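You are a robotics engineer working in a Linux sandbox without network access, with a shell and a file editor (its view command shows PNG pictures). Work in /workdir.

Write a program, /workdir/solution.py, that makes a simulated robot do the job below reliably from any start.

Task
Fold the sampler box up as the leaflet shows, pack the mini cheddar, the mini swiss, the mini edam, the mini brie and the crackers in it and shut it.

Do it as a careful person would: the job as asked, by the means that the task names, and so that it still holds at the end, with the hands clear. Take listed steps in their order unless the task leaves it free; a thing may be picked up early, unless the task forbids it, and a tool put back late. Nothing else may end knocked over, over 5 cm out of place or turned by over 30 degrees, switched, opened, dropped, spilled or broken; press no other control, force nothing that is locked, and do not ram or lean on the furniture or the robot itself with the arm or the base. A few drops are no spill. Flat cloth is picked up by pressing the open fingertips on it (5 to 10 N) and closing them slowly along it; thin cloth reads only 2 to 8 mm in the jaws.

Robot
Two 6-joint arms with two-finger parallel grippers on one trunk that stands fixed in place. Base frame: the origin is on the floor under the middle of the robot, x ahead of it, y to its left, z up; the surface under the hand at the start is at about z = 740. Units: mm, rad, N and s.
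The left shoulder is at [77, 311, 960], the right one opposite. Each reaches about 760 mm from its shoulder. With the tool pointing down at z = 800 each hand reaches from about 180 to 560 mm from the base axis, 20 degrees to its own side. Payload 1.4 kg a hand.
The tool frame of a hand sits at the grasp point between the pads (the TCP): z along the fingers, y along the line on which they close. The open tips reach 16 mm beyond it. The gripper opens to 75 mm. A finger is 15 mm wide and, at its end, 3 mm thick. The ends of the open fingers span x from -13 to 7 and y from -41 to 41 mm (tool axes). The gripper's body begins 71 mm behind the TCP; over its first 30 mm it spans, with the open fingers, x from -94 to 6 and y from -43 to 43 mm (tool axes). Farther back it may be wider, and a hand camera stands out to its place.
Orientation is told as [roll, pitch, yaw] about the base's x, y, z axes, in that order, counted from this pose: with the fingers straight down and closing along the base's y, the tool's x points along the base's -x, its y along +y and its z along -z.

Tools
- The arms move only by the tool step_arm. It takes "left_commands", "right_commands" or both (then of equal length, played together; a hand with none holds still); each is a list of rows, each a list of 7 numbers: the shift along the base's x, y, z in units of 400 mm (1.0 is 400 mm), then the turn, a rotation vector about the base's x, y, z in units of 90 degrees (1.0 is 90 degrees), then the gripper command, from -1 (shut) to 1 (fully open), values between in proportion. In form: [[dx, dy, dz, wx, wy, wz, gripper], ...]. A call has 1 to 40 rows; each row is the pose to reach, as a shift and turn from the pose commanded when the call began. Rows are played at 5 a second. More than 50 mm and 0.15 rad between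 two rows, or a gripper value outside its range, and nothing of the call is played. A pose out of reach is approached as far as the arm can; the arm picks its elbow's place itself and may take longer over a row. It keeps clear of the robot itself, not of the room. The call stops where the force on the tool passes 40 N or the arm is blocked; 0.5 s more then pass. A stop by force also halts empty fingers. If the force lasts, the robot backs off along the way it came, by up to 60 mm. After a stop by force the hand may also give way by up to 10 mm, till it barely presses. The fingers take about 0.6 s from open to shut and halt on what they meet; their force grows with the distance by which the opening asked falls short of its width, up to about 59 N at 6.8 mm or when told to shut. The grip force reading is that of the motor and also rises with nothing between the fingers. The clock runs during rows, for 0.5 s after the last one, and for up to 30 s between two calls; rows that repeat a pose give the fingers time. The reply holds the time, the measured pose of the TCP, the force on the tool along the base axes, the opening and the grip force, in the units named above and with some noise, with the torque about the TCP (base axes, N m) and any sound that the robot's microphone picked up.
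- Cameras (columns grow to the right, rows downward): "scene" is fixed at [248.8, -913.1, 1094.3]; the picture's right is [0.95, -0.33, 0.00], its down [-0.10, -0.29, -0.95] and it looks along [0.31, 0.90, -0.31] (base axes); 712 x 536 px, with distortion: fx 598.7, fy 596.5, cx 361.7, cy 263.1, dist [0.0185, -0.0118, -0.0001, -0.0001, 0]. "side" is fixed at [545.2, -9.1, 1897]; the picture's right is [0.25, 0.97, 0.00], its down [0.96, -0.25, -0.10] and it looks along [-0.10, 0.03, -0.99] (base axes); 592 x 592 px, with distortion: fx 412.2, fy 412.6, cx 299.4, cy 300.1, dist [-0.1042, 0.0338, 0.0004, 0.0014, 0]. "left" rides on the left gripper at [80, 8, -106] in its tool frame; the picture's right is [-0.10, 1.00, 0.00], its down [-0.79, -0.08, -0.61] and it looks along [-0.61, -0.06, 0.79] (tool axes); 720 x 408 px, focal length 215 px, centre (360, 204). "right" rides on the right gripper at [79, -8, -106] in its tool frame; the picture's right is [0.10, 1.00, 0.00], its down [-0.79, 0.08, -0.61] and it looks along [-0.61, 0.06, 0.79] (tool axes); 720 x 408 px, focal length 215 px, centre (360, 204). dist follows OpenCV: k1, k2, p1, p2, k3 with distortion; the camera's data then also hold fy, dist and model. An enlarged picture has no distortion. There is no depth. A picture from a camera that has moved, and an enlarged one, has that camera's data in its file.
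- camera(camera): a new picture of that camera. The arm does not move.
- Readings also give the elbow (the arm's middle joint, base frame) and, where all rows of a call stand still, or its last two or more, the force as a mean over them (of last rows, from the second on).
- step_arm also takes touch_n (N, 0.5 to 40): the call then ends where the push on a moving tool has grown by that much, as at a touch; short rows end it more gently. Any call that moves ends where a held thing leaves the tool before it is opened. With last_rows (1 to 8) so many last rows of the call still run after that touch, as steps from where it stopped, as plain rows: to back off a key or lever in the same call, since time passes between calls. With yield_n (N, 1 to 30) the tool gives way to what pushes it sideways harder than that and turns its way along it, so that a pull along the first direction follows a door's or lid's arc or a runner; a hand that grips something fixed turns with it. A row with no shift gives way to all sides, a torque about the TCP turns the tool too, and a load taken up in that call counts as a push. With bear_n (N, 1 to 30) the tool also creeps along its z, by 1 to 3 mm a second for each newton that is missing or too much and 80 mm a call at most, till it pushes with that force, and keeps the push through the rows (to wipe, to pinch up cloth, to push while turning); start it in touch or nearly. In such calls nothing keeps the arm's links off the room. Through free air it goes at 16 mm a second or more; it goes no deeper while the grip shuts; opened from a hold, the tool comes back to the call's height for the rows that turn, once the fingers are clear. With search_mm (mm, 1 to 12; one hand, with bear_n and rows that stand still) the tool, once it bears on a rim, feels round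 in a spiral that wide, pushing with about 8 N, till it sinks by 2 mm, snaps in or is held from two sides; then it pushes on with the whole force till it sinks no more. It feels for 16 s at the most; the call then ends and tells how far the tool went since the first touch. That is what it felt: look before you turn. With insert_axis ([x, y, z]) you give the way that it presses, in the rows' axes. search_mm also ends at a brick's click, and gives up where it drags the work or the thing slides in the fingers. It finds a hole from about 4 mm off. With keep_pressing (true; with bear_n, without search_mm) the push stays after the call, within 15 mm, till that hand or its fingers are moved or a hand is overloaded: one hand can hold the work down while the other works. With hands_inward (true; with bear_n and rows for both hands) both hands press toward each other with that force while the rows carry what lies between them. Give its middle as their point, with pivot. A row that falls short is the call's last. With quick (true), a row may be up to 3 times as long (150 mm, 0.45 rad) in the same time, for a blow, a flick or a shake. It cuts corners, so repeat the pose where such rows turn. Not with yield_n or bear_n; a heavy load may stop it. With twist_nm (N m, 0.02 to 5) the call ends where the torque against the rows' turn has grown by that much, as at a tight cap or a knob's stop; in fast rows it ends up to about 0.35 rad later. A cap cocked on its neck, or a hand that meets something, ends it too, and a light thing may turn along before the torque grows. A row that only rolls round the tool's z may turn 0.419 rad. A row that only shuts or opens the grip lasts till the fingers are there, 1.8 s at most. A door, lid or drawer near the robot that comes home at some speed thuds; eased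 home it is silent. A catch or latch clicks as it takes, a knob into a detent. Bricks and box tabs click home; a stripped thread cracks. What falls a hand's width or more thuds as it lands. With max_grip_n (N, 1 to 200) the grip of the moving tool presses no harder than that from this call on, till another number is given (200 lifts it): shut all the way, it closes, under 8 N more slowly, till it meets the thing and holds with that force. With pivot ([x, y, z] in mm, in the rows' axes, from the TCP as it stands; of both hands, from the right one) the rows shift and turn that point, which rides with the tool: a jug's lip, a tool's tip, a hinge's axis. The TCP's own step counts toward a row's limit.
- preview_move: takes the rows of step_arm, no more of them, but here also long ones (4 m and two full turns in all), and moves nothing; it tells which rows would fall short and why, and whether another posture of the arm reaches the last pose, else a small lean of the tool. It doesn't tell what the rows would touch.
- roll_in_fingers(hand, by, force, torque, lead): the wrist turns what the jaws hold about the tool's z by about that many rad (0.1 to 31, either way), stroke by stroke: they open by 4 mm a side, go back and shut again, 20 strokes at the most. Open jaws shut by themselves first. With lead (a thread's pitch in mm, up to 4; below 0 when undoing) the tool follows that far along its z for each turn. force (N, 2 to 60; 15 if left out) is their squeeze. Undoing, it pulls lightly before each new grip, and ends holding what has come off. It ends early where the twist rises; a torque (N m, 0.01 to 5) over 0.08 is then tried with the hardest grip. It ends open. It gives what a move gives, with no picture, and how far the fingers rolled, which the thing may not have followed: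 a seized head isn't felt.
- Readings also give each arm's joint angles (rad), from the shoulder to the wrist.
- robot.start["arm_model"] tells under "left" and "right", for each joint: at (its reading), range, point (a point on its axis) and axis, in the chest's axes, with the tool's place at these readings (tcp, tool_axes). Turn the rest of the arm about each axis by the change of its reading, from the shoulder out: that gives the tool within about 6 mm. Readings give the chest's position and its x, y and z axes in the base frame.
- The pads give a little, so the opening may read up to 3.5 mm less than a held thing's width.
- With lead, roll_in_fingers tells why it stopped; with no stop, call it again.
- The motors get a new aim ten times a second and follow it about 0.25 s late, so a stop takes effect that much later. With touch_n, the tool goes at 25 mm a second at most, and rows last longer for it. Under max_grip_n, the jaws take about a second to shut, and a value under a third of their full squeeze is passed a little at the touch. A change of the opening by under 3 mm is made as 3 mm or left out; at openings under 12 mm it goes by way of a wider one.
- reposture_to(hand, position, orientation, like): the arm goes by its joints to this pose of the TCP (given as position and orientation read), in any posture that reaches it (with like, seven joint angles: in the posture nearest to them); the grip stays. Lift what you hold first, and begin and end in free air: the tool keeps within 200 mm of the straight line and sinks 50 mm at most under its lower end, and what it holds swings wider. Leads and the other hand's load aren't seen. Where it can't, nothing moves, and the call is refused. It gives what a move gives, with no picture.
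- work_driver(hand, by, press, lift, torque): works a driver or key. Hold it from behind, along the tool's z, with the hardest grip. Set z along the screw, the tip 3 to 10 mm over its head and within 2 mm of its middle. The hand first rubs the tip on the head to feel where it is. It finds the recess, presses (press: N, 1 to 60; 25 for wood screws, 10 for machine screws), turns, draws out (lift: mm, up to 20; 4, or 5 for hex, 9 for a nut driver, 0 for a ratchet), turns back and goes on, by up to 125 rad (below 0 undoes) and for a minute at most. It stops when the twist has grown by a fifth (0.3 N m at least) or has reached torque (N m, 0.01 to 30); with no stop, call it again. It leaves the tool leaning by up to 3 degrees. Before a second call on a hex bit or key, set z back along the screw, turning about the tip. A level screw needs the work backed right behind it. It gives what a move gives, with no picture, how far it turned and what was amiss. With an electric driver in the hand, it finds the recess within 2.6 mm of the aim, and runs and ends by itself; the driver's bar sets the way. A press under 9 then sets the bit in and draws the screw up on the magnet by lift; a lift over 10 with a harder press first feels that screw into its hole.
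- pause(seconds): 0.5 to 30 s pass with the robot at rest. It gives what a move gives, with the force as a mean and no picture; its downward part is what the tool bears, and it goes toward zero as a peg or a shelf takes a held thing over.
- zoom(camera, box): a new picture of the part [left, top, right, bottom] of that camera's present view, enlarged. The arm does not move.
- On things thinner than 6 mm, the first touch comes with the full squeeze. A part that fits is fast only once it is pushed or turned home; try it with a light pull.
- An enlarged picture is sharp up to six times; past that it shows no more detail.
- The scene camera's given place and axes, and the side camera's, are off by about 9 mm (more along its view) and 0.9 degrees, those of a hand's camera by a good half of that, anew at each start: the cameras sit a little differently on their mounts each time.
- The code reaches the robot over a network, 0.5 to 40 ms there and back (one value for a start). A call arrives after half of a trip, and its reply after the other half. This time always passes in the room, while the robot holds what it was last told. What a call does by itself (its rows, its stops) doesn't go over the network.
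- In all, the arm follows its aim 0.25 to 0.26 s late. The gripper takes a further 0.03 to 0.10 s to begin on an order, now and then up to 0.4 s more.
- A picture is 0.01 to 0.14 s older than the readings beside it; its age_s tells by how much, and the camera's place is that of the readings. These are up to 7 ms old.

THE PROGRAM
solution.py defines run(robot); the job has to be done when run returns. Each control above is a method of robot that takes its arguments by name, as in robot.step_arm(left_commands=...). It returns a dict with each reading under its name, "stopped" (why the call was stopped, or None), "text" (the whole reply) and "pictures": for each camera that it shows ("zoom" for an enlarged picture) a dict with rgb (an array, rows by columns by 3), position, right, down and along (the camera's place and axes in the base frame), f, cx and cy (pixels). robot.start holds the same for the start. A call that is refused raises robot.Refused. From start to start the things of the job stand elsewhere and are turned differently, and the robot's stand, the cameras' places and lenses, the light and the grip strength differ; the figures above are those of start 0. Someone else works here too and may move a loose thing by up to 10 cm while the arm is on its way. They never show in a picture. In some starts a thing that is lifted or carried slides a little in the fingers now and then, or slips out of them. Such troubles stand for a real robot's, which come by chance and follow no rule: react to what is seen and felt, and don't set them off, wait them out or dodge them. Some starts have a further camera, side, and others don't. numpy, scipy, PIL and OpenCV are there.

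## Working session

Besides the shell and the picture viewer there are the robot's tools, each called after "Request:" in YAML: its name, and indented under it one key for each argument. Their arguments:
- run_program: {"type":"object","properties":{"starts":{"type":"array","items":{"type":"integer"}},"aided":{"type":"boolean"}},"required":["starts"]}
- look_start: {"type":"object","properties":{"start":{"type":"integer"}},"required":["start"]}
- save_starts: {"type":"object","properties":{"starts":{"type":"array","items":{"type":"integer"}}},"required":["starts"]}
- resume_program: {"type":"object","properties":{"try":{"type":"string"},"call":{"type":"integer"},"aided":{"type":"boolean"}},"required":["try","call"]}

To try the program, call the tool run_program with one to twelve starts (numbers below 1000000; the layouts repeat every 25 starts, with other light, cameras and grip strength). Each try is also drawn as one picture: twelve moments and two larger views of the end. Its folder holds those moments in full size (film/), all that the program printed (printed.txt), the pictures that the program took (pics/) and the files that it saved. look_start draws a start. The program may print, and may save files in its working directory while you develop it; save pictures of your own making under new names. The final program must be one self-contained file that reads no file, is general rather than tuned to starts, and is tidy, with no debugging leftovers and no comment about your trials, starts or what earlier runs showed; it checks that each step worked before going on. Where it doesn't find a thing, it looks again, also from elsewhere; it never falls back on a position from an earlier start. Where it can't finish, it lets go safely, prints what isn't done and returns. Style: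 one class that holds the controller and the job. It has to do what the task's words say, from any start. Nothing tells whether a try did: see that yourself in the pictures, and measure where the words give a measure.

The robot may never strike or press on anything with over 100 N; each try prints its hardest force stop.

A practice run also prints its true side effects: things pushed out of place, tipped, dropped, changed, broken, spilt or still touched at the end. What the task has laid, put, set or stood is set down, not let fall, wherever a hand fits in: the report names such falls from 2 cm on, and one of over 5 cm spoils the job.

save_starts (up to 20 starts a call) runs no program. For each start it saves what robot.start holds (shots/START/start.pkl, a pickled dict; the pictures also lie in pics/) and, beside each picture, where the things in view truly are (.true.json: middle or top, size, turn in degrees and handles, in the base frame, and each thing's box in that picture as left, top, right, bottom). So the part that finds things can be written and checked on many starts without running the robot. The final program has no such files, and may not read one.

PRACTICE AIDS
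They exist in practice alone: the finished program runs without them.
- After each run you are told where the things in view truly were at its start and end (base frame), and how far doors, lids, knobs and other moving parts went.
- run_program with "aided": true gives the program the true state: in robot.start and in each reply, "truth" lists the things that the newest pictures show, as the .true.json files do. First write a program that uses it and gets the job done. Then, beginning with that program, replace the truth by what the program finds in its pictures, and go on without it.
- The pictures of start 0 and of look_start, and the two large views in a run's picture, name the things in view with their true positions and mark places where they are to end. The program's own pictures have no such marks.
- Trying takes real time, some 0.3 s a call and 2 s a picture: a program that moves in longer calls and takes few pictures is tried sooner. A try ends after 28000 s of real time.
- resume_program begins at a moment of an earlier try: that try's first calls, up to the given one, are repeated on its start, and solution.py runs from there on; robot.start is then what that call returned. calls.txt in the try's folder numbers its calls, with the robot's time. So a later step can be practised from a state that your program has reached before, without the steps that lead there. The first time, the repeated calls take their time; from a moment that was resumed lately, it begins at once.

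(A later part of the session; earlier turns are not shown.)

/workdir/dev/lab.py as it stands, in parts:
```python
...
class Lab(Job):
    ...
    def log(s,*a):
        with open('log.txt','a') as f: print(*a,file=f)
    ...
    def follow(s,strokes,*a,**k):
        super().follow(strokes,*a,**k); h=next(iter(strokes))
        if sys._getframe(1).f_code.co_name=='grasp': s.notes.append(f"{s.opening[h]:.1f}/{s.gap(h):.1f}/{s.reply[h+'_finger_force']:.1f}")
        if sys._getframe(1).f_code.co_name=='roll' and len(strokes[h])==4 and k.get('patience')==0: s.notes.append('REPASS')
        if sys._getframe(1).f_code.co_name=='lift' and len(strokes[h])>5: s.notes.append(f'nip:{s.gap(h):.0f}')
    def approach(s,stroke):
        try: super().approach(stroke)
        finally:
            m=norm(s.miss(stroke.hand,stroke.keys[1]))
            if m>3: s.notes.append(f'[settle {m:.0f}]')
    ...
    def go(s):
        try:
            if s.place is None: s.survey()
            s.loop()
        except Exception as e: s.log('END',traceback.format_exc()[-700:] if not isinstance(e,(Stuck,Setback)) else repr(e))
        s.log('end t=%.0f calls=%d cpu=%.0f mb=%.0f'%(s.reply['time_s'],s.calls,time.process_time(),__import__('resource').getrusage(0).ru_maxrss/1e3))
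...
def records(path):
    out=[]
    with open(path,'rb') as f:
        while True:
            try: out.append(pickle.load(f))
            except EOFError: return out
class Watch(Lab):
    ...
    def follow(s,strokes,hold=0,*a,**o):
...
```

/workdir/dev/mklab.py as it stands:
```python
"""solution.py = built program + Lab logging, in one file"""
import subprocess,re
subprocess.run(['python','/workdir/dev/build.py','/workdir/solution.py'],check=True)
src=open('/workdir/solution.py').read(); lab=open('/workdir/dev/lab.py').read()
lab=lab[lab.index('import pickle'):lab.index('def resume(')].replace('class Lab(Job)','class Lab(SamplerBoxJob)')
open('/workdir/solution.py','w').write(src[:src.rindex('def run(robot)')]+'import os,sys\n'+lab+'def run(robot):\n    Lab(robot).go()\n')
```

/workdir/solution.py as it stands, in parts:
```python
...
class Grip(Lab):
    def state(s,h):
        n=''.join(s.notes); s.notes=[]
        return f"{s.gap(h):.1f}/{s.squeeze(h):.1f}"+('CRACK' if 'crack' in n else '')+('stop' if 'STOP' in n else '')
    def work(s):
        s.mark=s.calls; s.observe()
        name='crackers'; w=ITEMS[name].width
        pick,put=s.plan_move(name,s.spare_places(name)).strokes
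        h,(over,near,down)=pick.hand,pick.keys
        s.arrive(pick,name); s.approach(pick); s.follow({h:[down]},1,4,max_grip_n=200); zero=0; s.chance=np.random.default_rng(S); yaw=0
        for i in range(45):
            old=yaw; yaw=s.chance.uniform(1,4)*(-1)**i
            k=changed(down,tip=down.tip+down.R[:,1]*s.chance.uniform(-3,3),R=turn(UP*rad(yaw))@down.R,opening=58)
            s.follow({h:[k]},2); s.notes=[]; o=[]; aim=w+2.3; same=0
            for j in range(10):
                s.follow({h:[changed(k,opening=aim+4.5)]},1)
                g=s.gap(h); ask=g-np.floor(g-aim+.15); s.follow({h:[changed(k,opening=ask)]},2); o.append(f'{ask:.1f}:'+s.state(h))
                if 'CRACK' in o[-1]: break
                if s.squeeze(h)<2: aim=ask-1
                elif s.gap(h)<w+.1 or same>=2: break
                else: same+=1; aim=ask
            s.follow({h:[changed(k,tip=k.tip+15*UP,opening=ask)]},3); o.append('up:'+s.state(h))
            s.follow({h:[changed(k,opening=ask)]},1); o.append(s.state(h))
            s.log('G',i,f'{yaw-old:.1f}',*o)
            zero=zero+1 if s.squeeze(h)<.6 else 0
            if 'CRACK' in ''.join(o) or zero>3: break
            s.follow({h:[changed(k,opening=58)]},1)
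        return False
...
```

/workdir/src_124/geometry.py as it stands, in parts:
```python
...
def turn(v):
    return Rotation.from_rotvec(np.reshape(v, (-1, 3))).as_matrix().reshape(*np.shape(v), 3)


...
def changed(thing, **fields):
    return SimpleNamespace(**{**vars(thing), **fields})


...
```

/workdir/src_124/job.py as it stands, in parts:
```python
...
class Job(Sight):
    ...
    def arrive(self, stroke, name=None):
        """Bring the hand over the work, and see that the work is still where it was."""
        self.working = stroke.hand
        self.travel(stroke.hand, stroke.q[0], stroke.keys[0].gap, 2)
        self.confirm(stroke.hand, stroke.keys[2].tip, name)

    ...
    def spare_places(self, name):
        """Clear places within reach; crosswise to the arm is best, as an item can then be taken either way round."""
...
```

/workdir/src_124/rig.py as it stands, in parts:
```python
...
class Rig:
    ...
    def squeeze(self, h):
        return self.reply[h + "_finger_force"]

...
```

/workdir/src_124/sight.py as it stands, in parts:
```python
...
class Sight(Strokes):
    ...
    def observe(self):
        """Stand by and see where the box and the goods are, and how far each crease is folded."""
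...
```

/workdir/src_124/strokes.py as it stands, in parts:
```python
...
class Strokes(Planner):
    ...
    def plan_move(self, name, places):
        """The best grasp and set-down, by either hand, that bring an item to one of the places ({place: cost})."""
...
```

```bash
cd /workdir/dev; cat > t_g8.py <<'EOF'
from lab import *
for d in sorted(glob.glob('/workdir/runs/127_*')):
    if d.endswith('t18'): continue
    L=[l.split() for l in open(d+'/log.txt') if l.startswith('G')]
    M=records(d+'/moves.pkl'); h='right'; T=[]
    for a,b,c in zip(M,M[1:],M[2:]):
        if 55<a[h]['gap']<61 and b[h]['gap']<46: T.append((b[h]['pose'],c['t']-b['t']))
    rows=[]
    for l,t in zip(L,T):
        g,F=map(float,re.match(r'([\d.]+)/([\d.]+)',l[6]).groups()); rows.append((t[0][0][2],float(l[3]),g,F,'stop' in l[6],np.degrees(np.arccos(-t[0][1][2,2])),t[1]))
    A=np.array(rows); print(d[-3:],'lean',A[:,5].mean().round())
    for lo,hi in ((750,757.5),(757.5,759),(759,760.5),(760.5,770)):
        B=A[(A[:,0]>lo)&(A[:,0]<=hi)]
        if len(B): print('   z',lo,len(B),'g0 %.1f gap %.1f F %.1f stops %.2f'%tuple(B[:,1:5].mean(0)),' F/(42-gap) %.1f'%np.median(B[:,3]/np.maximum(42.1-B[:,2],.1)),' F/(gap-target) %.1f'%np.median(B[:,3]/np.maximum(B[:,2]-B[:,1]+3,.1)))
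for d in sorted(glob.glob('/workdir/runs/128_*')):
    M=records(d+'/moves.pkl'); print(d[-3:],[f"{m['right']['gap']:.1f}/{m['right']['grip']:.0f}/z{m['right']['pose'][0][2]:.0f}/{m['t']-p['t']:.1f}s" for p,m in zip(M[-9:-2],M[-8:-1])])
EOF
python t_g8.py; grep -n "def grasp_options" -A32 ../src/strokes.py; grep -n "def cuboid" -B1 -A12 ../src/geometry.py
```

```text
103 lean 23.0
   z 750 25 g0 43.6 gap 41.0 F 2.3 stops 0.04  F/(42-gap) 1.9  F/(gap-target) 6.3
   z 757.5 17 g0 43.7 gap 41.1 F 2.6 stops 0.06  F/(42-gap) 2.5  F/(gap-target) 6.4
   z 759 15 g0 43.7 gap 41.1 F 2.2 stops 0.20  F/(42-gap) 1.8  F/(gap-target) 6.0
   z 760.5 18 g0 43.6 gap 40.9 F 3.0 stops 0.11  F/(42-gap) 1.8  F/(gap-target) 8.0
143 lean 0.0
   z 750 4 g0 44.8 gap 41.4 F 3.5 stops 0.00  F/(42-gap) 4.3  F/(gap-target) 26.0
   z 757.5 8 g0 44.6 gap 41.4 F 4.7 stops 0.00  F/(42-gap) 6.2  F/(gap-target) 42.5
   z 759 4 g0 44.7 gap 41.4 F 3.6 stops 0.25  F/(42-gap) 4.5  F/(gap-target) 36.5
   z 760.5 15 g0 44.5 gap 41.2 F 4.2 stops 0.07  F/(42-gap) 4.4  F/(gap-target) 40.0
t38 lean 33.0
   z 750 5 g0 44.0 gap 41.6 F 3.5 stops 0.40  F/(42-gap) 6.2  F/(gap-target) 6.8
   z 757.5 18 g0 43.7 gap 41.3 F 3.7 stops 0.22  F/(42-gap) 4.4  F/(gap-target) 6.5
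   z 759 2 g0 43.8 gap 41.3 F 3.0 stops 0.00  F/(42-gap) 3.7  F/(gap-target) 5.9
t69 lean 12.0
   z 750 8 g0 43.7 gap 41.3 F 2.9 stops 0.00  F/(42-gap) 3.7  F/(gap-target) 5.1
   z 757.5 21 g0 43.7 gap 41.3 F 3.1 stops 0.19  F/(42-gap) 3.4  F/(gap-target) 5.5
   z 759 12 g0 43.3 gap 41.1 F 4.4 stops 0.33  F/(42-gap) 4.2  F/(gap-target) 5.2
   z 760.5 34 g0 43.6 gap 41.4 F 3.9 stops 0.21  F/(42-gap) 4.5  F/(gap-target) 5.0
t99 lean 12.0
   z 750 2 g0 43.6 gap 41.4 F 3.4 stops 0.00  F/(42-gap) 4.6  F/(gap-target) 4.0
   z 757.5 7 g0 43.7 gap 41.5 F 4.5 stops 0.14  F/(42-gap) 5.6  F/(gap-target) 5.0
   z 759 6 g0 43.5 gap 41.3 F 4.7 stops 0.00  F/(42-gap) 5.5  F/(gap-target) 5.4
   z 760.5 10 g0 43.6 gap 41.4 F 3.8 stops 0.10  F/(42-gap) 5.1  F/(gap-target) 5.2
103 ['43.0/0/z760/1.1s', '46.0/0/z757/0.9s', '42.0/0/z764/1.1s', '45.0/0/z757/1.0s', '40.6/0/z758/1.3s', '40.6/0/z759/0.8s', '40.6/0/z779/1.5s']
143 ['43.0/0/z761/1.1s', '46.0/0/z761/0.9s', '42.0/0/z760/1.1s', '45.0/0/z758/0.9s', '40.5/0/z763/1.0s', '40.5/0/z764/0.7s', '40.5/0/z774/1.3s']
163 ['47.5/0/z759/0.9s', '43.6/0/z758/1.2s', '46.4/0/z758/0.9s', '42.5/0/z758/1.1s', '45.4/0/z759/0.9s', '41.8/0/z759/1.6s', '41.8/0/z774/1.8s']
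t38 ['43.9/1/z759/1.2s', '46.6/0/z759/0.9s', '42.8/2/z759/1.2s', '45.9/0/z759/0.9s', '42.2/0/z760/1.4s', '42.2/0/z757/0.7s', '42.2/0/z767/1.8s']
t69 ['47.9/0/z759/1.0s', '43.1/1/z759/1.1s', '46.1/0/z759/0.9s', '42.4/2/z759/1.2s', '46.3/0/z759/0.9s', '42.3/0/z759/1.7s', '42.3/0/z775/1.5s']
t99 ['43.0/0/z759/1.2s', '47.0/0/z759/0.9s', '42.0/0/z759/1.2s', '46.0/0/z758/0.9s', '41.4/0/z758/1.0s', '41.4/0/z759/0.7s', '41.4/0/z769/1.5s']
389:    def grasp_options(self, h, name, places, grips=None, keep=40):
390-        """The open hand comes down on an item at one of the places; in the box it has less room to spare."""
391-        item, inside = self.items[name], any(map(self.is_inside, places))
392-        floor, height, spare, margin = (CARD, 75, 8, -3) if inside else (0, 60, 24, 1)
393-        if grips is None:
394-            grips = {grip: 0.015 * abs(grip[1]) for grip in product(FLIPS, (-30, -15, 0, 12, 23, 33, 41, 48), item.skews)}
395-
396-        def family(place, grip):
397-            (axes, origin), (flip, pitch, skew) = frame_at(place), grip.T[..., None]
398-            R, corner = hand_axes(axes[..., 1], 0, pitch, flip, skew), low_corner(pitch)
399-            point = origin + apply(axes, vec(item.grip, -0.1 * skew, floor + 5)) + R[..., 0] * (corner + 2) + R[..., 2] * LEVEL * 7 / cos(pitch)
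400-            down = key(point, R, item.width + spare, step=10, touch=(corner, 0))
401-            return [raised(down, height), raised(down, item.height + 6, step=14), down]
402-
403-        return self.options(h, family, {"place": places, "grip": grips}, ("base",), blocks=self.obstacles(name, margin), keep=keep)
404-
405-    def graspable(self, h, name, places, grips=None):
406-        return {tuple(o.pick["place"]) for o in self.grasp_options(h, name, places, grips, keep=1000) if o.margin > 1}
407-
408-    def plan_move(self, name, places):
409-        """The best grasp and set-down, by either hand, that bring an item to one of the places ({place: cost})."""
410-        plans = []
411-        for h in HANDS:
412-            picks = {tuple(o.pick["grip"]): o for o in self.grasp_options(h, name, {tuple(self.items[name].place): 0})}
413-            for put in self.grasp_options(h, name, places, {grip: o.cost - merit(min(o.margin, 1)) for grip, o in picks.items()}):
414-                pick = picks[tuple(put.pick["grip"])]
415-                plans.append(plan_of([pick, put], min(pick.margin, put.margin), pick.cost + places[tuple(put.pick["place"])]))
416-        return best_plan(plans)
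417-
418-    def fetch_options(self, h, name, goals):
419-        """The fingertips on an item's top slide it to one of the goals ({place: cost}); the hand leans only the way that they close."""
420-        item = self.items[name]
421-        axes, origin = frame_at(item.place)
153-
154:def cuboid(length, width, give=4.0):
155-    return prism(symmetric([(length / 2, -width / 2), (length / 2, width / 2)]), 0.0, (0,), (0, 180), give)
156-
157-
158-def wedge(width):
159-    """A wedge is held between one flank and the opposite corner; by both flanks it would squeeze out."""
160-    half = [(-37, -6.5), (29, -width / 2), (37, -13.5)]
161-    return prism(half + mirrored(half, 1, -1), 23.0, (14, -14), (0,), 4.0)
162-
163-
164-def on_edge(flat):
165-    """The shape of an item that has tumbled onto a flank."""
166-    corners = flat.corners @ (turn(AHEAD * np.pi / 2) @ turn(UP * rad(flat.skews[0]))).T
```

```bash
cd /workdir/dev; cat > t_g9.py <<'EOF'
from lab import *
import collections
for d in sorted(glob.glob('/workdir/runs/127_*')):
    if d.endswith('t18'): continue
    L=[l.split() for l in open(d+'/log.txt') if l.startswith('G')]
    M=records(d+'/moves.pkl'); h='right'; T=[]
    for a,b,c in zip(M,M[1:],M[2:]):
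        if 55<a[h]['gap']<61 and b[h]['gap']<46: T.append((b['t']-a['t'],c['t']-b['t']))
    by=collections.defaultdict(list)
    for l,t in zip(L,T):
        g,F=map(float,re.match(r'([\d.]+)/([\d.]+)',l[6]).groups()); by[round(float(l[3])/.3)].append((float(l[3]),g,F,'stop' in l[6],t[1]))
    print(d[-3:])
    for k in sorted(by):
        A=np.array(by[k],float); n=A[A[:,3]==0]; s=A[A[:,3]>0]
        print('   g0 %.1f n=%d stops=%d'%(A[:,0].mean(),len(A),len(s)),'plain gap/F',n[:,1:3].mean(0) if len(n) else '','long:',(n[:,4]>1.25).sum(),' stop gap/F',s[:,1:3].mean(0) if len(s) else '', 't',s[:,4])
print()
for d in sorted(glob.glob('/workdir/runs/128_*')):
    M=records(d+'/moves.pkl'); out=[]
    for p,m in zip(M,M[1:]):
        if p['right']['gap']-m['right']['gap']>2 and m['right']['gap']<43.5: out.append(f"{p['right']['gap']:.1f}>{m['right']['gap']:.1f}/{m['right']['grip']:.0f}/{m['t']-p['t']:.1f}")
    print(d[-3:],*out)
EOF
python t_g9.py; grep -h "left the tool" -r ../runs/128_start99/calls.txt | head -3; tail -12 ../runs/128_start99/calls.txt | cut -c1-330
```

```text
103
   g0 43.2 n=23 stops=6 plain gap/F [40.7  3.1] long: 0  stop gap/F [40.7  6.1] t [0.9 0.9 1.4 1.8 0.9 1.5]
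   g0 43.5 n=9 stops=1 plain gap/F [41.1  3.4] long: 0  stop gap/F [41.2  3.9] t [0.9]
   g0 43.8 n=19 stops=0 plain gap/F [41.   1.6] long: 0  stop gap/F  t []
   g0 44.0 n=24 stops=0 plain gap/F [41.3  1.6] long: 0  stop gap/F  t []
143
   g0 44.2 n=9 stops=0 plain gap/F [41.   5.1] long: 0  stop gap/F  t []
   g0 44.5 n=12 stops=1 plain gap/F [41.3  4.7] long: 1  stop gap/F [41.  0.] t [1.4]
   g0 44.8 n=1 stops=0 plain gap/F [41.5  3.9] long: 0  stop gap/F  t []
   g0 45.0 n=9 stops=1 plain gap/F [41.6  3. ] long: 0  stop gap/F [41.5  2.4] t [0.9]
t38
   g0 43.5 n=11 stops=2 plain gap/F [41.1  4.3] long: 1  stop gap/F [41.   2.8] t [1.4 1.4]
   g0 43.8 n=4 stops=2 plain gap/F [41.5  3.6] long: 0  stop gap/F [41.5  4.3] t [1.  1.5]
   g0 44.1 n=10 stops=2 plain gap/F [41.6  2.8] long: 0  stop gap/F [41.8  4.2] t [1.4 1.4]
t69
   g0 43.2 n=19 stops=11 plain gap/F [41.2  4.9] long: 0  stop gap/F [41.   4.4] t [1.  0.9 1.  0.9 1.5 1.5 1.4 1.4 1.5 1.5 1.5]
   g0 43.5 n=26 stops=2 plain gap/F [41.2  3.9] long: 0  stop gap/F [41.2  4.5] t [1.5 0.9]
   g0 43.7 n=3 stops=0 plain gap/F [41.3  2.8] long: 0  stop gap/F  t []
   g0 44.0 n=27 stops=2 plain gap/F [41.5  2.6] long: 0  stop gap/F [41.9  4.5] t [1.5 1.5]
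t99
   g0 43.2 n=5 stops=1 plain gap/F [41.2  4.9] long: 0  stop gap/F [41.2  0.1] t [0.8]
   g0 43.5 n=13 stops=1 plain gap/F [41.4  4.9] long: 0  stop gap/F [41.6  5.9] t [1.5]
   g0 44.0 n=7 stops=0 plain gap/F [41.7  3. ] long: 0  stop gap/F  t []

103 46.9>43.0/0/1.1 46.0>42.0/0/1.1 45.0>40.6/0/1.3
143 47.0>43.0/0/1.1 46.0>42.0/0/1.1 45.0>40.5/0/1.0
163 46.8>42.8/1/1.1 45.7>42.1/2/1.1 45.0>41.4/3/1.2 48.2>43.2/0/1.1 46.4>42.5/1/1.1 45.4>41.0/9/1.4 46.4>42.5/0/1.1 45.4>41.8/0/1.6
t38 46.6>42.8/0/1.2 45.6>41.8/1/1.2 44.5>40.5/10/1.5 47.3>43.2/0/1.2 46.2>41.1/8/1.1 46.2>41.1/6/1.1 46.9>43.2/2/1.1 46.2>42.5/4/1.2 46.6>42.8/2/1.2 46.9>43.2/2/1.1 46.2>42.5/3/1.1 46.9>43.2/2/1.2 46.9>43.2/1/1.1 46.2>42.5/1/1.1 45.6>41.8/3/1.2 47.6>42.5/0/1.1 46.6>41.8/2/1.1 44.5>40.5/11/1.5 46.6>42.8/2/1.2 45.9>42.2/0/1.4
t69 47.0>43.0/0/1.1 46.1>42.0/0/1.2 46.1>41.4/2/1.1 44.4>41.2/4/1.1 48.2>43.1/0/1.2 47.0>43.1/0/1.2 46.1>42.1/0/1.2 45.2>41.4/1/1.2 44.5>41.2/4/1.2 48.2>43.1/0/1.1 47.0>43.1/0/1.1 46.1>42.3/0/1.1 45.4>41.6/2/1.1 44.7>41.2/3/1.1 48.2>43.3/0/1.1 47.2>42.3/0/1.2 45.4>41.6/2/1.1 44.7>41.2/3/1.2 47.2>43.3/0/1.2 47.2>42.1/0/1.2 45.2>41.4/2/1.2 44.5>41.2/4/1.2 48.2>43.3/0/1.1 47.2>42.3/1/1.1 45.4>41.9/2/1.1 47.9>43.1/1/1.1 46.1>42.4/2/1.2 46.3>42.3/0/1.7
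t99 48.0>43.0/0/1.2 47.0>42.0/0/1.2 46.0>41.4/0/1.0
104 87.8 s preview_move
105 89.0 s step_arm
106 89.0 s preview_move
107 89.9 s step_arm
108 89.9 s preview_move
109 90.9 s step_arm
110 90.9 s preview_move
111 91.6 s step_arm
112 91.6 s preview_move
113 93.1 s step_arm
114 93.1 s preview_move
115 94.3 s step_arm
```

```bash
cd /workdir; cat > dev/x_grip7.py <<'EOF'
import sys; sys.path.insert(0,'/workdir/dev')
from lab import *
S=int(os.getcwd().split('start')[-1]); K=S//25
class Grip(Lab):
    def state(s,h):
        n=''.join(s.notes); s.notes=[]
        return f"{s.gap(h):.1f}/{s.squeeze(h):.1f}"+('CRACK' if 'crack' in n else '')+('stop' if 'STOP' in n else '')
    def work(s):
        s.mark=s.calls; s.observe()
        name='crackers'; w=ITEMS[name].width
        pick,put=s.plan_move(name,s.spare_places(name)).strokes
        h,(over,near,down)=pick.hand,pick.keys
        s.arrive(pick,name); s.approach(pick); s.follow({h:[down]},1,4,max_grip_n=200); zero=0; s.chance=np.random.default_rng(S); yaw=0
        for i in range(80):
            old=yaw; yaw=s.chance.uniform(0,3.2)*(-1)**i
            k=changed(down,tip=down.tip+down.R[:,1]*s.chance.uniform(-3,3),R=turn(UP*rad(yaw))@down.R,opening=58)
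            o=[]; aim=w+2.2
            for j in range(3):
                s.follow({h:[k]},2); s.notes=[]
                g=s.gap(h); g0=g-np.floor(g-aim); s.follow({h:[changed(k,opening=g0)]},2); o.append('>'+s.state(h))
                ask=g0-2.1; s.follow({h:[changed(k,opening=ask)]},2); o.append(f'{g0:.1f}:'+s.state(h))
                if 'CRACK' in o[-1] or s.squeeze(h)>1.3: break
                aim=g0-1.15
            if i%3==0:
                s.follow({h:[changed(k,tip=k.tip+15*UP,opening=ask)]},3); o.append('up='+s.state(h))
                s.follow({h:[changed(k,opening=ask)]},1); o.append('dn='+s.state(h))
            s.log('G',i,f'{yaw-old:.1f}',*o)
            zero=zero+1 if s.squeeze(h)<.6 else 0
            if 'CRACK' in ''.join(o) or zero>3: break
            s.follow({h:[changed(k,opening=58)]},1)
        return False
def run(robot):
    Grip(robot).go()
EOF
cp dev/x_grip7.py solution.py
cat > dev/t_g10.py <<'EOF'
import sys,glob,re,numpy as np,collections
allr=[]
for d in sorted(glob.glob(f'/workdir/runs/{sys.argv[1]}_*')):
    L=[l.split() for l in open(d+'/log.txt') if l.startswith('G')]
    print(d[18:],len(L),[l for l in open(d+'/log.txt') if 'Error' in l or 'END' in l],end=' ')
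    R=[(float(m[0]),float(m[1]),float(m[2]),'stop' in m[3],'CRACK' in m[3]) for l in L for m in re.findall(r'([\d.]+):([\d.]+)/([\d.]+)(\w*)',' '.join(l))]
    allr+=R; A=np.array(R,float).reshape(-1,5); print('steps',len(A),'stops',int(A[:,3].sum()),'maxF',A[:,2].max(initial=0))
    odd=[l for l in L if re.search(r'CRACK|up=[\d.]+/0\.|>\S*stop|/\d\d\.|/[789]\.',' '.join(l))]
    for l in odd[:3]+odd[3:][-1:]: print('     ',*l)
A=np.array(allr,float)
for lo in np.arange(42.2,45.4,.4):
    B=A[(A[:,0]>=lo)&(A[:,0]<lo+.4)]
    if len(B): print('g0 %.1f n=%d stops=%d cracks=%d F'%(lo,len(B),B[:,3].sum(),B[:,4].sum()),np.percentile(B[:,2],[0,10,50,90,100]).round(1),'gap',np.percentile(B[:,1],[0,50,100]).round(1))
EOF
```

```text
(no output)
```

Request:
run_program:
  starts: [38,69,99,103,143,163]
  aided: true

```text
start 38: the program ran to its end; ended at 627 s after 1051 calls; force stops 0; side effects: none; picture: runs/129_start38/film.png
truly, at the start (base frame, mm): sampler box middle [457.0, 7.0, 741.0], turned 156.0 degrees; mini cheddar middle [538.0, 316.0, 751.0], turned 102.0 degrees; sampler box inside top [456.0, 5.0, 743.0], turned 156.0 degrees; mini swiss middle [415.0, -426.0, 751.0], turned -148.0 degrees; mini edam middle [430.0, 365.0, 751.0], turned -24.0 degrees; mini brie middle [730.0, 206.0, 751.0], turned -147.0 degrees; crackers middle [516.0, -585.0, 751.0], turned 32.0 degrees; sampler box right lid wing middle [249.0, -179.0, 741.0], turned to 0.0 degrees (shut 90.0, open 0.0); sampler box right back ear middle [292.0, -59.0, 741.0], turned to 0.0 degrees (shut 90.0, open 0.0); sampler box lid middle [353.0, -222.0, 741.0], turned to 0.0 degrees (shut 90.0, open 0.0); sampler box back wall middle [404.0, -110.0, 741.0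], turned to -0.0 degrees (shut 90.0, open 0.0); sampler box lid flap middle [304.0, -330.0, 741.0], turned to 0.0 degrees (shut 90.0, open 0.0); sampler box right side middle [345.0, 57.0, 741.0], turned to 0.0 degrees (shut 90.0, open 0.0); sampler box left lid wing middle [455.0, -272.0, 741.0], turned to 0.0 degrees (shut 90.0, open 0.0); sampler box left back ear middle [516.0, -160.0, 741.0], turned to 0.0 degrees (shut 90.0, open 0.0); sampler box left side middle [569.0, -44.0, 741.0], turned to 0.0 degrees (shut 90.0, open 0.0)
truly, at the end (base frame, mm): sampler box middle [457.0, 7.0, 741.0], turned 156.0 degrees; mini cheddar middle [538.0, 316.0, 751.0], turned 102.0 degrees; sampler box inside top [456.0, 5.0, 743.0], turned 156.0 degrees; mini swiss middle [415.0, -426.0, 751.0], turned -148.0 degrees; mini edam middle [430.0, 365.0, 751.0], turned -24.0 degrees; mini brie middle [730.0, 206.0, 751.0], turned -147.0 degrees; crackers middle [488.0, -605.0, 751.0], turned 39.0 degrees; sampler box left lid wing middle [455.0, -272.0, 741.0], turned to 0.0 degrees (shut 90.0, open 0.0); sampler box lid flap middle [304.0, -330.0, 741.0], turned to 0.0 degrees (shut 90.0, open 0.0); sampler box right front ear middle [398.0, 174.0, 741.0], turned to -0.0 degrees (shut 90.0, open 0.0); sign rest middle [425.0, -960.0, 749.0], turned -90.0 degrees; tasting sign middle [424.0, -960.0, 781.0], turned -90.0 degrees; toothpick pot middle [340.0, -950.0, 772.0], turned -90.0 degrees; sampler box lid middle [353.0, -222.0, 741.0], turned to 0.0 degrees (shut 90.0, open 0.0); sampler box inner wall middle [535.0, 177.0, 741.0], turned to 0.0 degrees (shut 90.0, open 0.0); sampler box right side middle [345.0, 57.0, 741.0], turned to 0.0 degrees (shut 90.0, open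 0.0)
truly, parts that move: sampler box right lid wing turns from 90 (shut) to 0 (open) degrees: 0 at the start, 0 to 0 on the way, 0 at the end; sampler box right back ear turns from 90 (shut) to 0 (open) degrees: 0 at the start, 0 to 0 on the way, 0 at the end; sampler box lid turns from 90 (shut) to 0 (open) degrees: 0 at the start, 0 to 0 on the way, 0 at the end; sampler box back wall turns from 90 (shut) to 0 (open) degrees: -0 at the start, -0 to -0 on the way, -0 at the end; sampler box lid flap turns from 90 (shut) to 0 (open) degrees: 0 at the start, 0 to 0 on the way, 0 at the end; sampler box right side turns from 90 (shut) to 0 (open) degrees: 0 at the start, 0 to 0 on the way, 0 at the end; sampler box left lid wing turns from 90 (shut) to 0 (open) degrees: 0 at the start, 0 to 0 on the way, 0 at the end; sampler box left back ear turns from 90 (shut) to 0 (open) degrees: 0 at the start, 0 to 0 on the way, 0 at the end

start 69: the program ran to its end; ended at 649 s after 1071 calls; force stops 0; side effects: none; picture: runs/129_start69/film.png
truly, at the start (base frame, mm): sampler box middle [506.0, 1.0, 741.0], turned 157.0 degrees; mini cheddar middle [639.0, 392.0, 751.0], turned 159.0 degrees; sampler box inside top [506.0, 0.0, 743.0], turned 157.0 degrees; mini swiss middle [330.0, -472.0, 751.0], turned -166.0 degrees; mini edam middle [446.0, 339.0, 751.0], turned -97.0 degrees; mini brie middle [657.0, 257.0, 751.0], turned -32.0 degrees; crackers middle [480.0, -558.0, 751.0], turned -160.0 degrees; sampler box lid flap middle [362.0, -339.0, 741.0], turned to 0.0 degrees (shut 90.0, open 0.0); sampler box lid middle [408.0, -230.0, 741.0], turned to 0.0 degrees (shut 90.0, open 0.0); sampler box right lid wing middle [303.0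, -189.0, 741.0], turned to 0.0 degrees (shut 90.0, open 0.0); sampler box left lid wing middle [511.0, -278.0, 741.0], turned to 0.0 degrees (shut 90.0, open 0.0); sampler box right front ear middle [443.0, 167.0, 741.0], turned to -0.0 degrees (shut 90.0, open 0.0)
truly, at the end (base frame, mm): sampler box middle [506.0, 1.0, 741.0], turned 157.0 degrees; mini cheddar middle [639.0, 392.0, 751.0], turned 159.0 degrees; sampler box inside top [506.0, 0.0, 743.0], turned 157.0 degrees; mini swiss middle [330.0, -472.0, 751.0], turned -166.0 degrees; mini edam middle [446.0, 339.0, 751.0], turned -97.0 degrees; mini brie middle [657.0, 257.0, 751.0], turned -32.0 degrees; crackers middle [492.0, -558.0, 751.0], turned -163.0 degrees; sampler box lid flap middle [362.0, -339.0, 741.0], turned to 0.0 degrees (shut 90.0, open 0.0); sampler box left lid wing middle [511.0, -278.0, 741.0], turned to 0.0 degrees (shut 90.0, open 0.0); sampler box lid middle [408.0, -230.0, 741.0], turned to 0.0 degrees (shut 90.0, open 0.0); sampler box right front ear middle [443.0, 167.0, 741.0], turned to -0.0 degrees (shut 90.0, open 0.0); sign rest middle [425.0, -960.0, 749.0], turned -90.0 degrees; tasting sign middle [424.0, -960.0, 781.0], turned -90.0 degrees; sampler box left back ear middle [570.0, -164.0, 741.0], turned to 0.0 degrees (shut 90.0, open 0.0); sampler box right lid wing middle [303.0, -189.0, 741.0], turned to 0.0 degrees (shut 90.0, open 0.0); toothpick pot middle [340.0, -950.0, 772.0], turned -90.0 degrees
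truly, parts that move: sampler box lid flap turns from 90 (shut) to 0 (open) degrees: 0 at the start, 0 to 0 on the way, 0 at the end; sampler box lid turns from 90 (shut) to 0 (open) degrees: 0 at the start, 0 to 0 on the way, 0 at the end; sampler box right lid wing turns from 90 (shut) to 0 (open) degrees: 0 at the start, 0 to 0 on the way, 0 at the end; sampler box left lid wing turns from 90 (shut) to 0 (open) degrees: 0 at the start, 0 to 0 on the way, 0 at the end; sampler box right front ear turns from 90 (shut) to 0 (open) degrees: -0 at the start, -0 to -0 on the way, -0 at the end; sampler box back wall turns from 90 (shut) to 0 (open) degrees: -0 at the start, -0 to -0 on the way, -0 at the end; sampler box right back ear turns from 90 (shut) to 0 (open) degrees: 0 at the start, 0 to 0 on the way, 0 at the end; sampler box right side turns from 90 (shut) to 0 (open) degrees: 0 at the start, 0 to 0 on the way, 0 at the end

start 99: the program ran to its end; ended at 592 s after 991 calls; force stops 0; side effects: none; picture: runs/129_start99/film.png
truly, at the start (base frame, mm): sampler box middle [364.0, -15.0, 741.0], turned -162.0 degrees; mini cheddar middle [598.0, 275.0, 751.0], turned 114.0 degrees; sampler box inside top [365.0, -16.0, 743.0], turned -162.0 degrees; mini swiss middle [339.0, -575.0, 751.0], turned -67.0 degrees; mini edam middle [360.0, 285.0, 751.0], turned 144.0 degrees; mini brie middle [564.0, 154.0, 751.0], turned 97.0 degrees; crackers middle [543.0, -467.0, 751.0], turned -159.0 degrees; sampler box right back ear middle [286.0, -174.0, 741.0], turned to 0.0 degrees (shut 90.0, open 0.0); sampler box right lid wing middle [335.0, -292.0, 741.0], turned to 0.0 degrees (shut 90.0, open 0.0); sampler box back wall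 middle [404.0, -137.0, 741.0], turned to -0.0 degrees (shut 90.0, open 0.0); sampler box lid middle [442.0, -254.0, 741.0], turned to 0.0 degrees (shut 90.0, open 0.0); sampler box right side middle [247.0, -52.0, 741.0], turned to 0.0 degrees (shut 90.0, open 0.0); sampler box left back ear middle [521.0, -98.0, 741.0], turned to 0.0 degrees (shut 90.0, open 0.0); sampler box left lid wing middle [550.0, -222.0, 741.0], turned to 0.0 degrees (shut 90.0, open 0.0); sampler box lid flap middle [478.0, -366.0, 741.0], turned to 0.0 degrees (shut 90.0, open 0.0); sampler box left side middle [481.0, 23.0, 741.0], turned to 0.0 degrees (shut 90.0, open 0.0)
truly, at the end (base frame, mm): sampler box middle [364.0, -15.0, 741.0], turned -162.0 degrees; mini cheddar middle [598.0, 275.0, 751.0], turned 114.0 degrees; sampler box inside top [365.0, -16.0, 743.0], turned -162.0 degrees; mini swiss middle [339.0, -575.0, 751.0], turned -67.0 degrees; mini edam middle [360.0, 285.0, 751.0], turned 144.0 degrees; mini brie middle [564.0, 154.0, 751.0], turned 97.0 degrees; crackers middle [554.0, -461.0, 751.0], turned -160.0 degrees; sampler box lid flap middle [478.0, -366.0, 741.0], turned to 0.0 degrees (shut 90.0, open 0.0); sampler box lid middle [442.0, -254.0, 741.0], turned to 0.0 degrees (shut 90.0, open 0.0); sampler box left lid wing middle [550.0, -222.0, 741.0], turned to 0.0 degrees (shut 90.0, open 0.0); sampler box right lid wing middle [335.0, -292.0, 741.0], turned to 0.0 degrees (shut 90.0, open 0.0); sampler box leaflet middle [730.0, -168.0, 873.0], turned -86.0 degrees; sampler box back wall middle [404.0, -137.0, 741.0], turned to -0.0 degrees (shut 90.0, open 0.0); sampler box left back ear middle [521.0, -98.0, 741.0], turned to 0.0 degrees (shut 90.0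, open 0.0); sampler box inner wall middle [307.0, 164.0, 741.0], turned to 0.0 degrees (shut 90.0, open 0.0); sampler box right back ear middle [286.0, -174.0, 741.0], turned to 0.0 degrees (shut 90.0, open 0.0)
truly, parts that move: sampler box right back ear turns from 90 (shut) to 0 (open) degrees: 0 at the start, 0 to 0 on the way, 0 at the end; sampler box right lid wing turns from 90 (shut) to 0 (open) degrees: 0 at the start, 0 to 0 on the way, 0 at the end; sampler box back wall turns from 90 (shut) to 0 (open) degrees: -0 at the start, -0 to -0 on the way, -0 at the end; sampler box lid turns from 90 (shut) to 0 (open) degrees: 0 at the start, 0 to 0 on the way, 0 at the end; sampler box right side turns from 90 (shut) to 0 (open) degrees: 0 at the start, 0 to 0 on the way, 0 at the end; sampler box left back ear turns from 90 (shut) to 0 (open) degrees: 0 at the start, 0 to 0 on the way, 0 at the end; sampler box left lid wing turns from 90 (shut) to 0 (open) degrees: 0 at the start, 0 to 0 on the way, 0 at the end; sampler box lid flap turns from 90 (shut) to 0 (open) degrees: 0 at the start, 0 to 0 on the way, 0 at the end

start 103: the program ran to its end; ended at 602 s after 1009 calls; force stops 0; side effects: none; picture: runs/129_start103/film.png
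truly, at the start (base frame, mm): sampler box middle [441.0, -62.0, 741.0], turned -166.0 degrees; mini cheddar middle [425.0, 234.0, 751.0], turned -41.0 degrees; sampler box inside top [441.0, -63.0, 743.0], turned -166.0 degrees; mini swiss middle [297.0, -288.0, 751.0], turned -74.0 degrees; mini edam middle [635.0, 233.0, 751.0], turned -65.0 degrees; mini brie middle [505.0, 339.0, 751.0], turned -116.0 degrees; crackers middle [574.0, -518.0, 751.0], turned -179.0 degrees; sampler box right side middle [322.0, -92.0, 741.0], turned to 0.0 degrees (shut 90.0, open 0.0); sampler box right back ear middle [353.0, -216.0, 741.0], turned to 0.0 degrees (shut 90.0, open 0.0); sampler box right front ear middle [290.0, 32.0, 741.0], turned to -0.0 degrees (shut 90.0, open 0.0); sampler box back wall middle [473.0, -186.0, 741.0], turned to -0.0 degrees (shut 90.0, open 0.0); sampler box right lid wing middle [395.0, -336.0, 741.0], turned to 0.0 degrees (shut 90.0, open 0.0); sampler box front wall middle [409.0, 63.0, 741.0], turned to -0.0 degrees (shut 90.0, open 0.0); sampler box wall top middle [402.0, 92.0, 741.0], turned to -0.0 degrees (shut 90.0, open 0.0); sampler box lid middle [503.0, -305.0, 741.0], turned to 0.0 degrees (shut 90.0, open 0.0); sampler box inner wall middle [395.0, 120.0, 741.0], turned to 0.0 degrees (shut 90.0, open 0.0)
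truly, at the end (base frame, mm): sampler box middle [441.0, -62.0, 741.0], turned -166.0 degrees; mini cheddar middle [425.0, 234.0, 751.0], turned -41.0 degrees; sampler box inside top [441.0, -63.0, 743.0], turned -166.0 degrees; mini swiss middle [297.0, -288.0, 751.0], turned -74.0 degrees; mini edam middle [635.0, 233.0, 751.0], turned -65.0 degrees; mini brie middle [505.0, 339.0, 751.0], turned -116.0 degrees; crackers middle [555.0, -520.0, 751.0], turned -179.0 degrees; sampler box lid flap middle [533.0, -420.0, 741.0], turned to 0.0 degrees (shut 90.0, open 0.0); sampler box lid middle [503.0, -305.0, 741.0], turned to 0.0 degrees (shut 90.0, open 0.0); sampler box left lid wing middle [614.0, -280.0, 741.0], turned to 0.0 degrees (shut 90.0, open 0.0); sampler box right lid wing middle [395.0, -336.0, 741.0], turned to 0.0 degrees (shut 90.0, open 0.0); sampler box back wall middle [473.0, -186.0, 741.0], turned to -0.0 degrees (shut 90.0, open 0.0); sampler box left back ear middle [592.0, -155.0, 741.0], turned to 0.0 degrees (shut 90.0, open 0.0); sampler box right back ear middle [353.0, -216.0, 741.0], turned to 0.0 degrees (shut 90.0, open 0.0); sampler box inner wall middle [395.0, 120.0, 741.0], turned to 0.0 degrees (shut 90.0, open 0.0); sampler box leaflet middle [778.0, -161.0, 873.0], turned -90.0 degrees
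truly, parts that move: sampler box right side turns from 90 (shut) to 0 (open) degrees: 0 at the start, 0 to 0 on the way, 0 at the end; sampler box right back ear turns from 90 (shut) to 0 (open) degrees: 0 at the start, 0 to 0 on the way, 0 at the end; sampler box right front ear turns from 90 (shut) to 0 (open) degrees: -0 at the start, -0 to -0 on the way, -0 at the end; sampler box back wall turns from 90 (shut) to 0 (open) degrees: -0 at the start, -0 to -0 on the way, -0 at the end; sampler box right lid wing turns from 90 (shut) to 0 (open) degrees: 0 at the start, 0 to 0 on the way, 0 at the end; sampler box front wall turns from 90 (shut) to 0 (open) degrees: -0 at the start, -0 to -0 on the way, -0 at the end; sampler box wall top turns from 90 (shut) to 0 (open) degrees: -0 at the start, -0 to -0 on the way, -0 at the end; sampler box lid turns from 90 (shut) to 0 (open) degrees: 0 at the start, 0 to 0 on the way, 0 at the end

start 143: the program ran to its end; ended at 599 s after 1021 calls; force stops 0; side effects: none; picture: runs/129_start143/film.png
truly, at the start (base frame, mm): sampler box middle [457.0, 105.0, 741.0], turned 176.0 degrees; mini cheddar middle [676.0, 394.0, 751.0], turned 152.0 degrees; sampler box inside top [457.0, 104.0, 743.0], turned 176.0 degrees; mini swiss middle [365.0, -425.0, 751.0], turned 167.0 degrees; mini edam middle [548.0, 463.0, 751.0], turned -150.0 degrees; mini brie middle [418.0, 430.0, 751.0], turned -96.0 degrees; crackers middle [545.0, -354.0, 751.0], turned -103.0 degrees; sampler box right front ear middle [344.0, 242.0, 741.0], turned to -0.0 degrees (shut 90.0, open 0.0); sampler box right side middle [334.0, 115.0, 741.0], turned to 0.0 degrees (shut 90.0, open 0.0); sampler box front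 wall middle [467.0, 233.0, 741.0], turned to -0.0 degrees (shut 90.0, open 0.0); sampler box wall top middle [469.0, 263.0, 741.0], turned to -0.0 degrees (shut 90.0, open 0.0); sampler box inner wall middle [471.0, 292.0, 741.0], turned to 0.0 degrees (shut 90.0, open 0.0); sampler box lid flap middle [428.0, -263.0, 741.0], turned to 0.0 degrees (shut 90.0, open 0.0); sampler box right back ear middle [324.0, -12.0, 741.0], turned to 0.0 degrees (shut 90.0, open 0.0); sampler box right lid wing middle [324.0, -140.0, 741.0], turned to 0.0 degrees (shut 90.0, open 0.0); sampler box left front ear middle [589.0, 223.0, 741.0], turned to -0.0 degrees (shut 90.0, open 0.0)
truly, at the end (base frame, mm): sampler box middle [457.0, 105.0, 741.0], turned 176.0 degrees; mini cheddar middle [676.0, 394.0, 751.0], turned 152.0 degrees; sampler box inside top [457.0, 104.0, 743.0], turned 176.0 degrees; mini swiss middle [365.0, -425.0, 751.0], turned 167.0 degrees; mini edam middle [548.0, 463.0, 751.0], turned -150.0 degrees; mini brie middle [418.0, 430.0, 751.0], turned -96.0 degrees; crackers middle [556.0, -324.0, 751.0], turned -104.0 degrees; sampler box lid flap middle [428.0, -263.0, 741.0], turned to 0.0 degrees (shut 90.0, open 0.0); sampler box left lid wing middle [550.0, -158.0, 741.0], turned to 0.0 degrees (shut 90.0, open 0.0); sampler box lid middle [437.0, -145.0, 741.0], turned to 0.0 degrees (shut 90.0, open 0.0); sampler box right lid wing middle [324.0, -140.0, 741.0], turned to 0.0 degrees (shut 90.0, open 0.0); sampler box right front ear middle [344.0, 242.0, 741.0], turned to -0.0 degrees (shut 90.0, open 0.0); sampler box left back ear middle [570.0, -31.0, 741.0], turned to 0.0 degrees (shut 90.0, open 0.0); sampler box back wall middle [447.0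, -23.0, 741.0], turned to -0.0 degrees (shut 90.0, open 0.0); sampler box inner wall middle [471.0, 292.0, 741.0], turned to 0.0 degrees (shut 90.0, open 0.0); sampler box wall top middle [469.0, 263.0, 741.0], turned to -0.0 degrees (shut 90.0, open 0.0)
truly, parts that move: sampler box right front ear turns from 90 (shut) to 0 (open) degrees: -0 at the start, -0 to -0 on the way, -0 at the end; sampler box right side turns from 90 (shut) to 0 (open) degrees: 0 at the start, 0 to 0 on the way, 0 at the end; sampler box front wall turns from 90 (shut) to 0 (open) degrees: -0 at the start, -0 to -0 on the way, -0 at the end; sampler box wall top turns from 90 (shut) to 0 (open) degrees: -0 at the start, -0 to -0 on the way, -0 at the end; sampler box inner wall turns from 90 (shut) to 0 (open) degrees: 0 at the start, 0 to 0 on the way, 0 at the end; sampler box lid flap turns from 90 (shut) to 0 (open) degrees: 0 at the start, 0 to 0 on the way, 0 at the end; sampler box right back ear turns from 90 (shut) to 0 (open) degrees: 0 at the start, 0 to 0 on the way, 0 at the end; sampler box right lid wing turns from 90 (shut) to 0 (open) degrees: 0 at the start, 0 to 0 on the way, 0 at the end

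start 163: the program ran to its end; ended at 616 s after 1039 calls; force stops 0; side effects: none; picture: runs/129_start163/film.png
truly, at the start (base frame, mm): sampler box middle [457.0, 6.0, 741.0], turned 156.0 degrees; mini cheddar middle [539.0, 316.0, 751.0], turned 102.0 degrees; sampler box inside top [456.0, 5.0, 743.0], turned 156.0 degrees; mini swiss middle [415.0, -426.0, 751.0], turned -148.0 degrees; mini edam middle [431.0, 365.0, 751.0], turned -24.0 degrees; mini brie middle [730.0, 206.0, 751.0], turned -147.0 degrees; crackers middle [515.0, -585.0, 751.0], turned 32.0 degrees; sampler box right side middle [345.0, 57.0, 741.0], turned to 0.0 degrees (shut 90.0, open 0.0); sampler box right front ear middle [398.0, 173.0, 741.0], turned to -0.0 degrees (shut 90.0, open 0.0); sampler box right back ear middle [292.0, -59.0, 741.0], turned to 0.0 degrees (shut 90.0, open 0.0); sampler box front wall middle [510.0, 123.0, 741.0], turned to -0.0 degrees (shut 90.0, open 0.0); sampler box lid flap middle [304.0, -330.0, 741.0], turned to 0.0 degrees (shut 90.0, open 0.0); sampler box wall top middle [523.0, 150.0, 741.0], turned to -0.0 degrees (shut 90.0, open 0.0); sampler box inner wall middle [535.0, 177.0, 741.0], turned to 0.0 degrees (shut 90.0, open 0.0); sampler box back wall middle [404.0, -110.0, 741.0], turned to -0.0 degrees (shut 90.0, open 0.0); sampler box left side middle [569.0, -45.0, 741.0], turned to 0.0 degrees (shut 90.0, open 0.0)
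truly, at the end (base frame, mm): sampler box middle [457.0, 6.0, 741.0], turned 156.0 degrees; mini cheddar middle [539.0, 316.0, 751.0], turned 102.0 degrees; sampler box inside top [456.0, 5.0, 743.0], turned 156.0 degrees; mini swiss middle [415.0, -426.0, 751.0], turned -148.0 degrees; mini edam middle [431.0, 365.0, 751.0], turned -24.0 degrees; mini brie middle [730.0, 206.0, 751.0], turned -147.0 degrees; crackers middle [482.0, -606.0, 751.0], turned 30.0 degrees; sampler box left lid wing middle [454.0, -272.0, 741.0], turned to 0.0 degrees (shut 90.0, open 0.0); sampler box lid flap middle [304.0, -330.0, 741.0], turned to 0.0 degrees (shut 90.0, open 0.0); sampler box right front ear middle [398.0, 173.0, 741.0], turned to -0.0 degrees (shut 90.0, open 0.0); sign rest middle [425.0, -960.0, 749.0], turned -90.0 degrees; tasting sign middle [424.0, -960.0, 781.0], turned -90.0 degrees; sampler box lid middle [353.0, -222.0, 741.0], turned to 0.0 degrees (shut 90.0, open 0.0); toothpick pot middle [340.0, -950.0, 772.0], turned -90.0 degrees; sampler box left back ear middle [516.0, -161.0, 741.0], turned to 0.0 degrees (shut 90.0, open 0.0); sampler box inner wall middle [535.0, 177.0, 741.0], turned to 0.0 degrees (shut 90.0, open 0.0)
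truly, parts that move: sampler box right side turns from 90 (shut) to 0 (open) degrees: 0 at the start, 0 to 0 on the way, 0 at the end; sampler box right front ear turns from 90 (shut) to 0 (open) degrees: -0 at the start, -0 to -0 on the way, -0 at the end; sampler box right back ear turns from 90 (shut) to 0 (open) degrees: 0 at the start, 0 to 0 on the way, 0 at the end; sampler box front wall turns from 90 (shut) to 0 (open) degrees: -0 at the start, -0 to -0 on the way, -0 at the end; sampler box lid flap turns from 90 (shut) to 0 (open) degrees: 0 at the start, 0 to 0 on the way, 0 at the end; sampler box wall top turns from 90 (shut) to 0 (open) degrees: -0 at the start, -0 to -0 on the way, -0 at the end; sampler box inner wall turns from 90 (shut) to 0 (open) degrees: 0 at the start, 0 to 0 on the way, 0 at the end; sampler box back wall turns from 90 (shut) to 0 (open) degrees: -0 at the start, -0 to -0 on the way, -0 at the end
```

```bash
cd /workdir/dev; python t_g10.py 129
```

```text
start103 80 [] steps 109 stops 0 maxF 3.8
      G 36 4.1 >44.9/0.1 44.9:42.1/1.5 up=42.0/0.4 dn=42.0/0.8
      G 69 -4.1 >44.5/0.1 44.6:41.9/1.5 up=41.9/0.8 dn=41.9/1.3
start143 80 [] steps 111 stops 0 maxF 4.8
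start163 80 [] steps 114 stops 0 maxF 3.9
      G 18 2.7 >44.6/0.0 44.6:41.8/1.6 up=41.8/0.9 dn=41.8/0.8
      G 66 4.6 >44.6/0.1 44.6:42.1/1.6 up=41.8/0.8 dn=41.8/1.9
      G 72 4.4 >44.6/0.1 45.0:42.1/1.5 up=42.1/0.7 dn=41.8/1.0
start38 80 [] steps 116 stops 0 maxF 6.0
      G 6 2.8 >45.2/0.0 45.1:42.5/1.6 up=42.2/0.0 dn=42.2/0.3
      G 63 -4.6 >45.2/0.1 45.1:42.5/2.4 up=42.2/0.0 dn=42.2/1.1
start69 80 [] steps 119 stops 0 maxF 3.5
start99 80 [] steps 105 stops 3 maxF 7.3
      G 69 -5.4 >44.4/0.1 44.6:42.8/7.3stop up=42.8/6.2 dn=42.4/5.0
g0 43.4 n=18 stops=0 cracks=0 F [2.4 2.7 3.2 3.8 3.9] gap [41.1 41.2 41.4]
g0 43.8 n=163 stops=0 cracks=0 F [1.4 2.  2.7 3.4 3.9] gap [41.1 41.4 41.8]
g0 44.2 n=220 stops=0 cracks=0 F [0.4 1.2 2.2 3.5 6. ] gap [41.4 41.8 42.2]
g0 44.6 n=158 stops=2 cracks=0 F [0.  0.7 1.4 3.  7.3] gap [41.6 42.  42.8]
g0 45.0 n=115 stops=1 cracks=0 F [0.  0.1 0.6 2.  5.4] gap [41.8 42.1 42.8]
```

```bash
cd /workdir; grep -n "give" src/*.py | grep -v '"""' | grep -v "# " | cut -c1-200; sed -n 143,176p src/geometry.py; grep -n "grasp" dev/lab.py dev/mklab.py | cut -c1-200
```

```text
src/geometry.py:147:def prism(outline, grip, skews, turns, give):
src/geometry.py:151:                           width=np.ptp(corners[:, 1]), give=give)
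src/geometry.py:154:def cuboid(length, width, give=4.0):
src/geometry.py:155:    return prism(symmetric([(length / 2, -width / 2), (length / 2, width / 2)]), 0.0, (0,), (0, 180), give)
src/geometry.py:168:    return changed(cuboid(*size[:2], flat.give), corners=corners - low - size * LEVEL / 2, height=size[2], grip=flat.grip / 3, turns=flat.turns)
src/job.py:205:        for opening in item.width - item.give - 0.3 * np.arange(5):
src/job.py:206:            if item.give < 4:
                                  outline=np.array(outline, np.float32))
            for name, (parent, point, axis, outline) in panels.items()}


def prism(outline, grip, skews, turns, give):
    """The shape of an item that lies flat. The jaws close across it at x = grip, turned by one of the skews, to its width less give."""
    corners = np.array([(x, y, z) for x, y in outline for z in (0, ITEM_HEIGHT)])
    return SimpleNamespace(outline=np.array(outline), corners=corners, height=ITEM_HEIGHT, grip=grip, skews=skews, turns=turns,
                           width=np.ptp(corners[:, 1]), give=give)


def cuboid(length, width, give=4.0):
    return prism(symmetric([(length / 2, -width / 2), (length / 2, width / 2)]), 0.0, (0,), (0, 180), give)


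def wedge(width):
    """A wedge is held between one flank and the opposite corner; by both flanks it would squeeze out."""
    half = [(-37, -6.5), (29, -width / 2), (37, -13.5)]
    return prism(half + mirrored(half, 1, -1), 23.0, (14, -14), (0,), 4.0)


def on_edge(flat):
    """The shape of an item that has tumbled onto a flank."""
    corners = flat.corners @ (turn(AHEAD * np.pi / 2) @ turn(UP * rad(flat.skews[0]))).T
    low, size = corners.min(0), np.ptp(corners, axis=0)
    return changed(cuboid(*size[:2], flat.give), corners=corners - low - size * LEVEL / 2, height=size[2], grip=flat.grip / 3, turns=flat.turns)


PANELS = blank_panels()
CREASES = list(PANELS)[1:]
SIDES, WINGS = ("side+", "side-"), ("wing+", "wing-")
EARS = ("front ear+", "front ear-", "back ear+", "back ear-")
ROLLED = ("front", "top", "inner")
ITEMS = {"crackers": cuboid(75, 42, 1.2), "edam": wedge(46), "swiss": wedge(46), "brie": wedge(48), "cheddar": cuboid(66, 40)}
dev/lab.py:87:        if sys._getframe(1).f_code.co_name=='grasp': s.notes.append(f"{s.opening[h]:.1f}/{s.gap(h):.1f}/{s.reply[h+'_finger_force']:.1f}")
```

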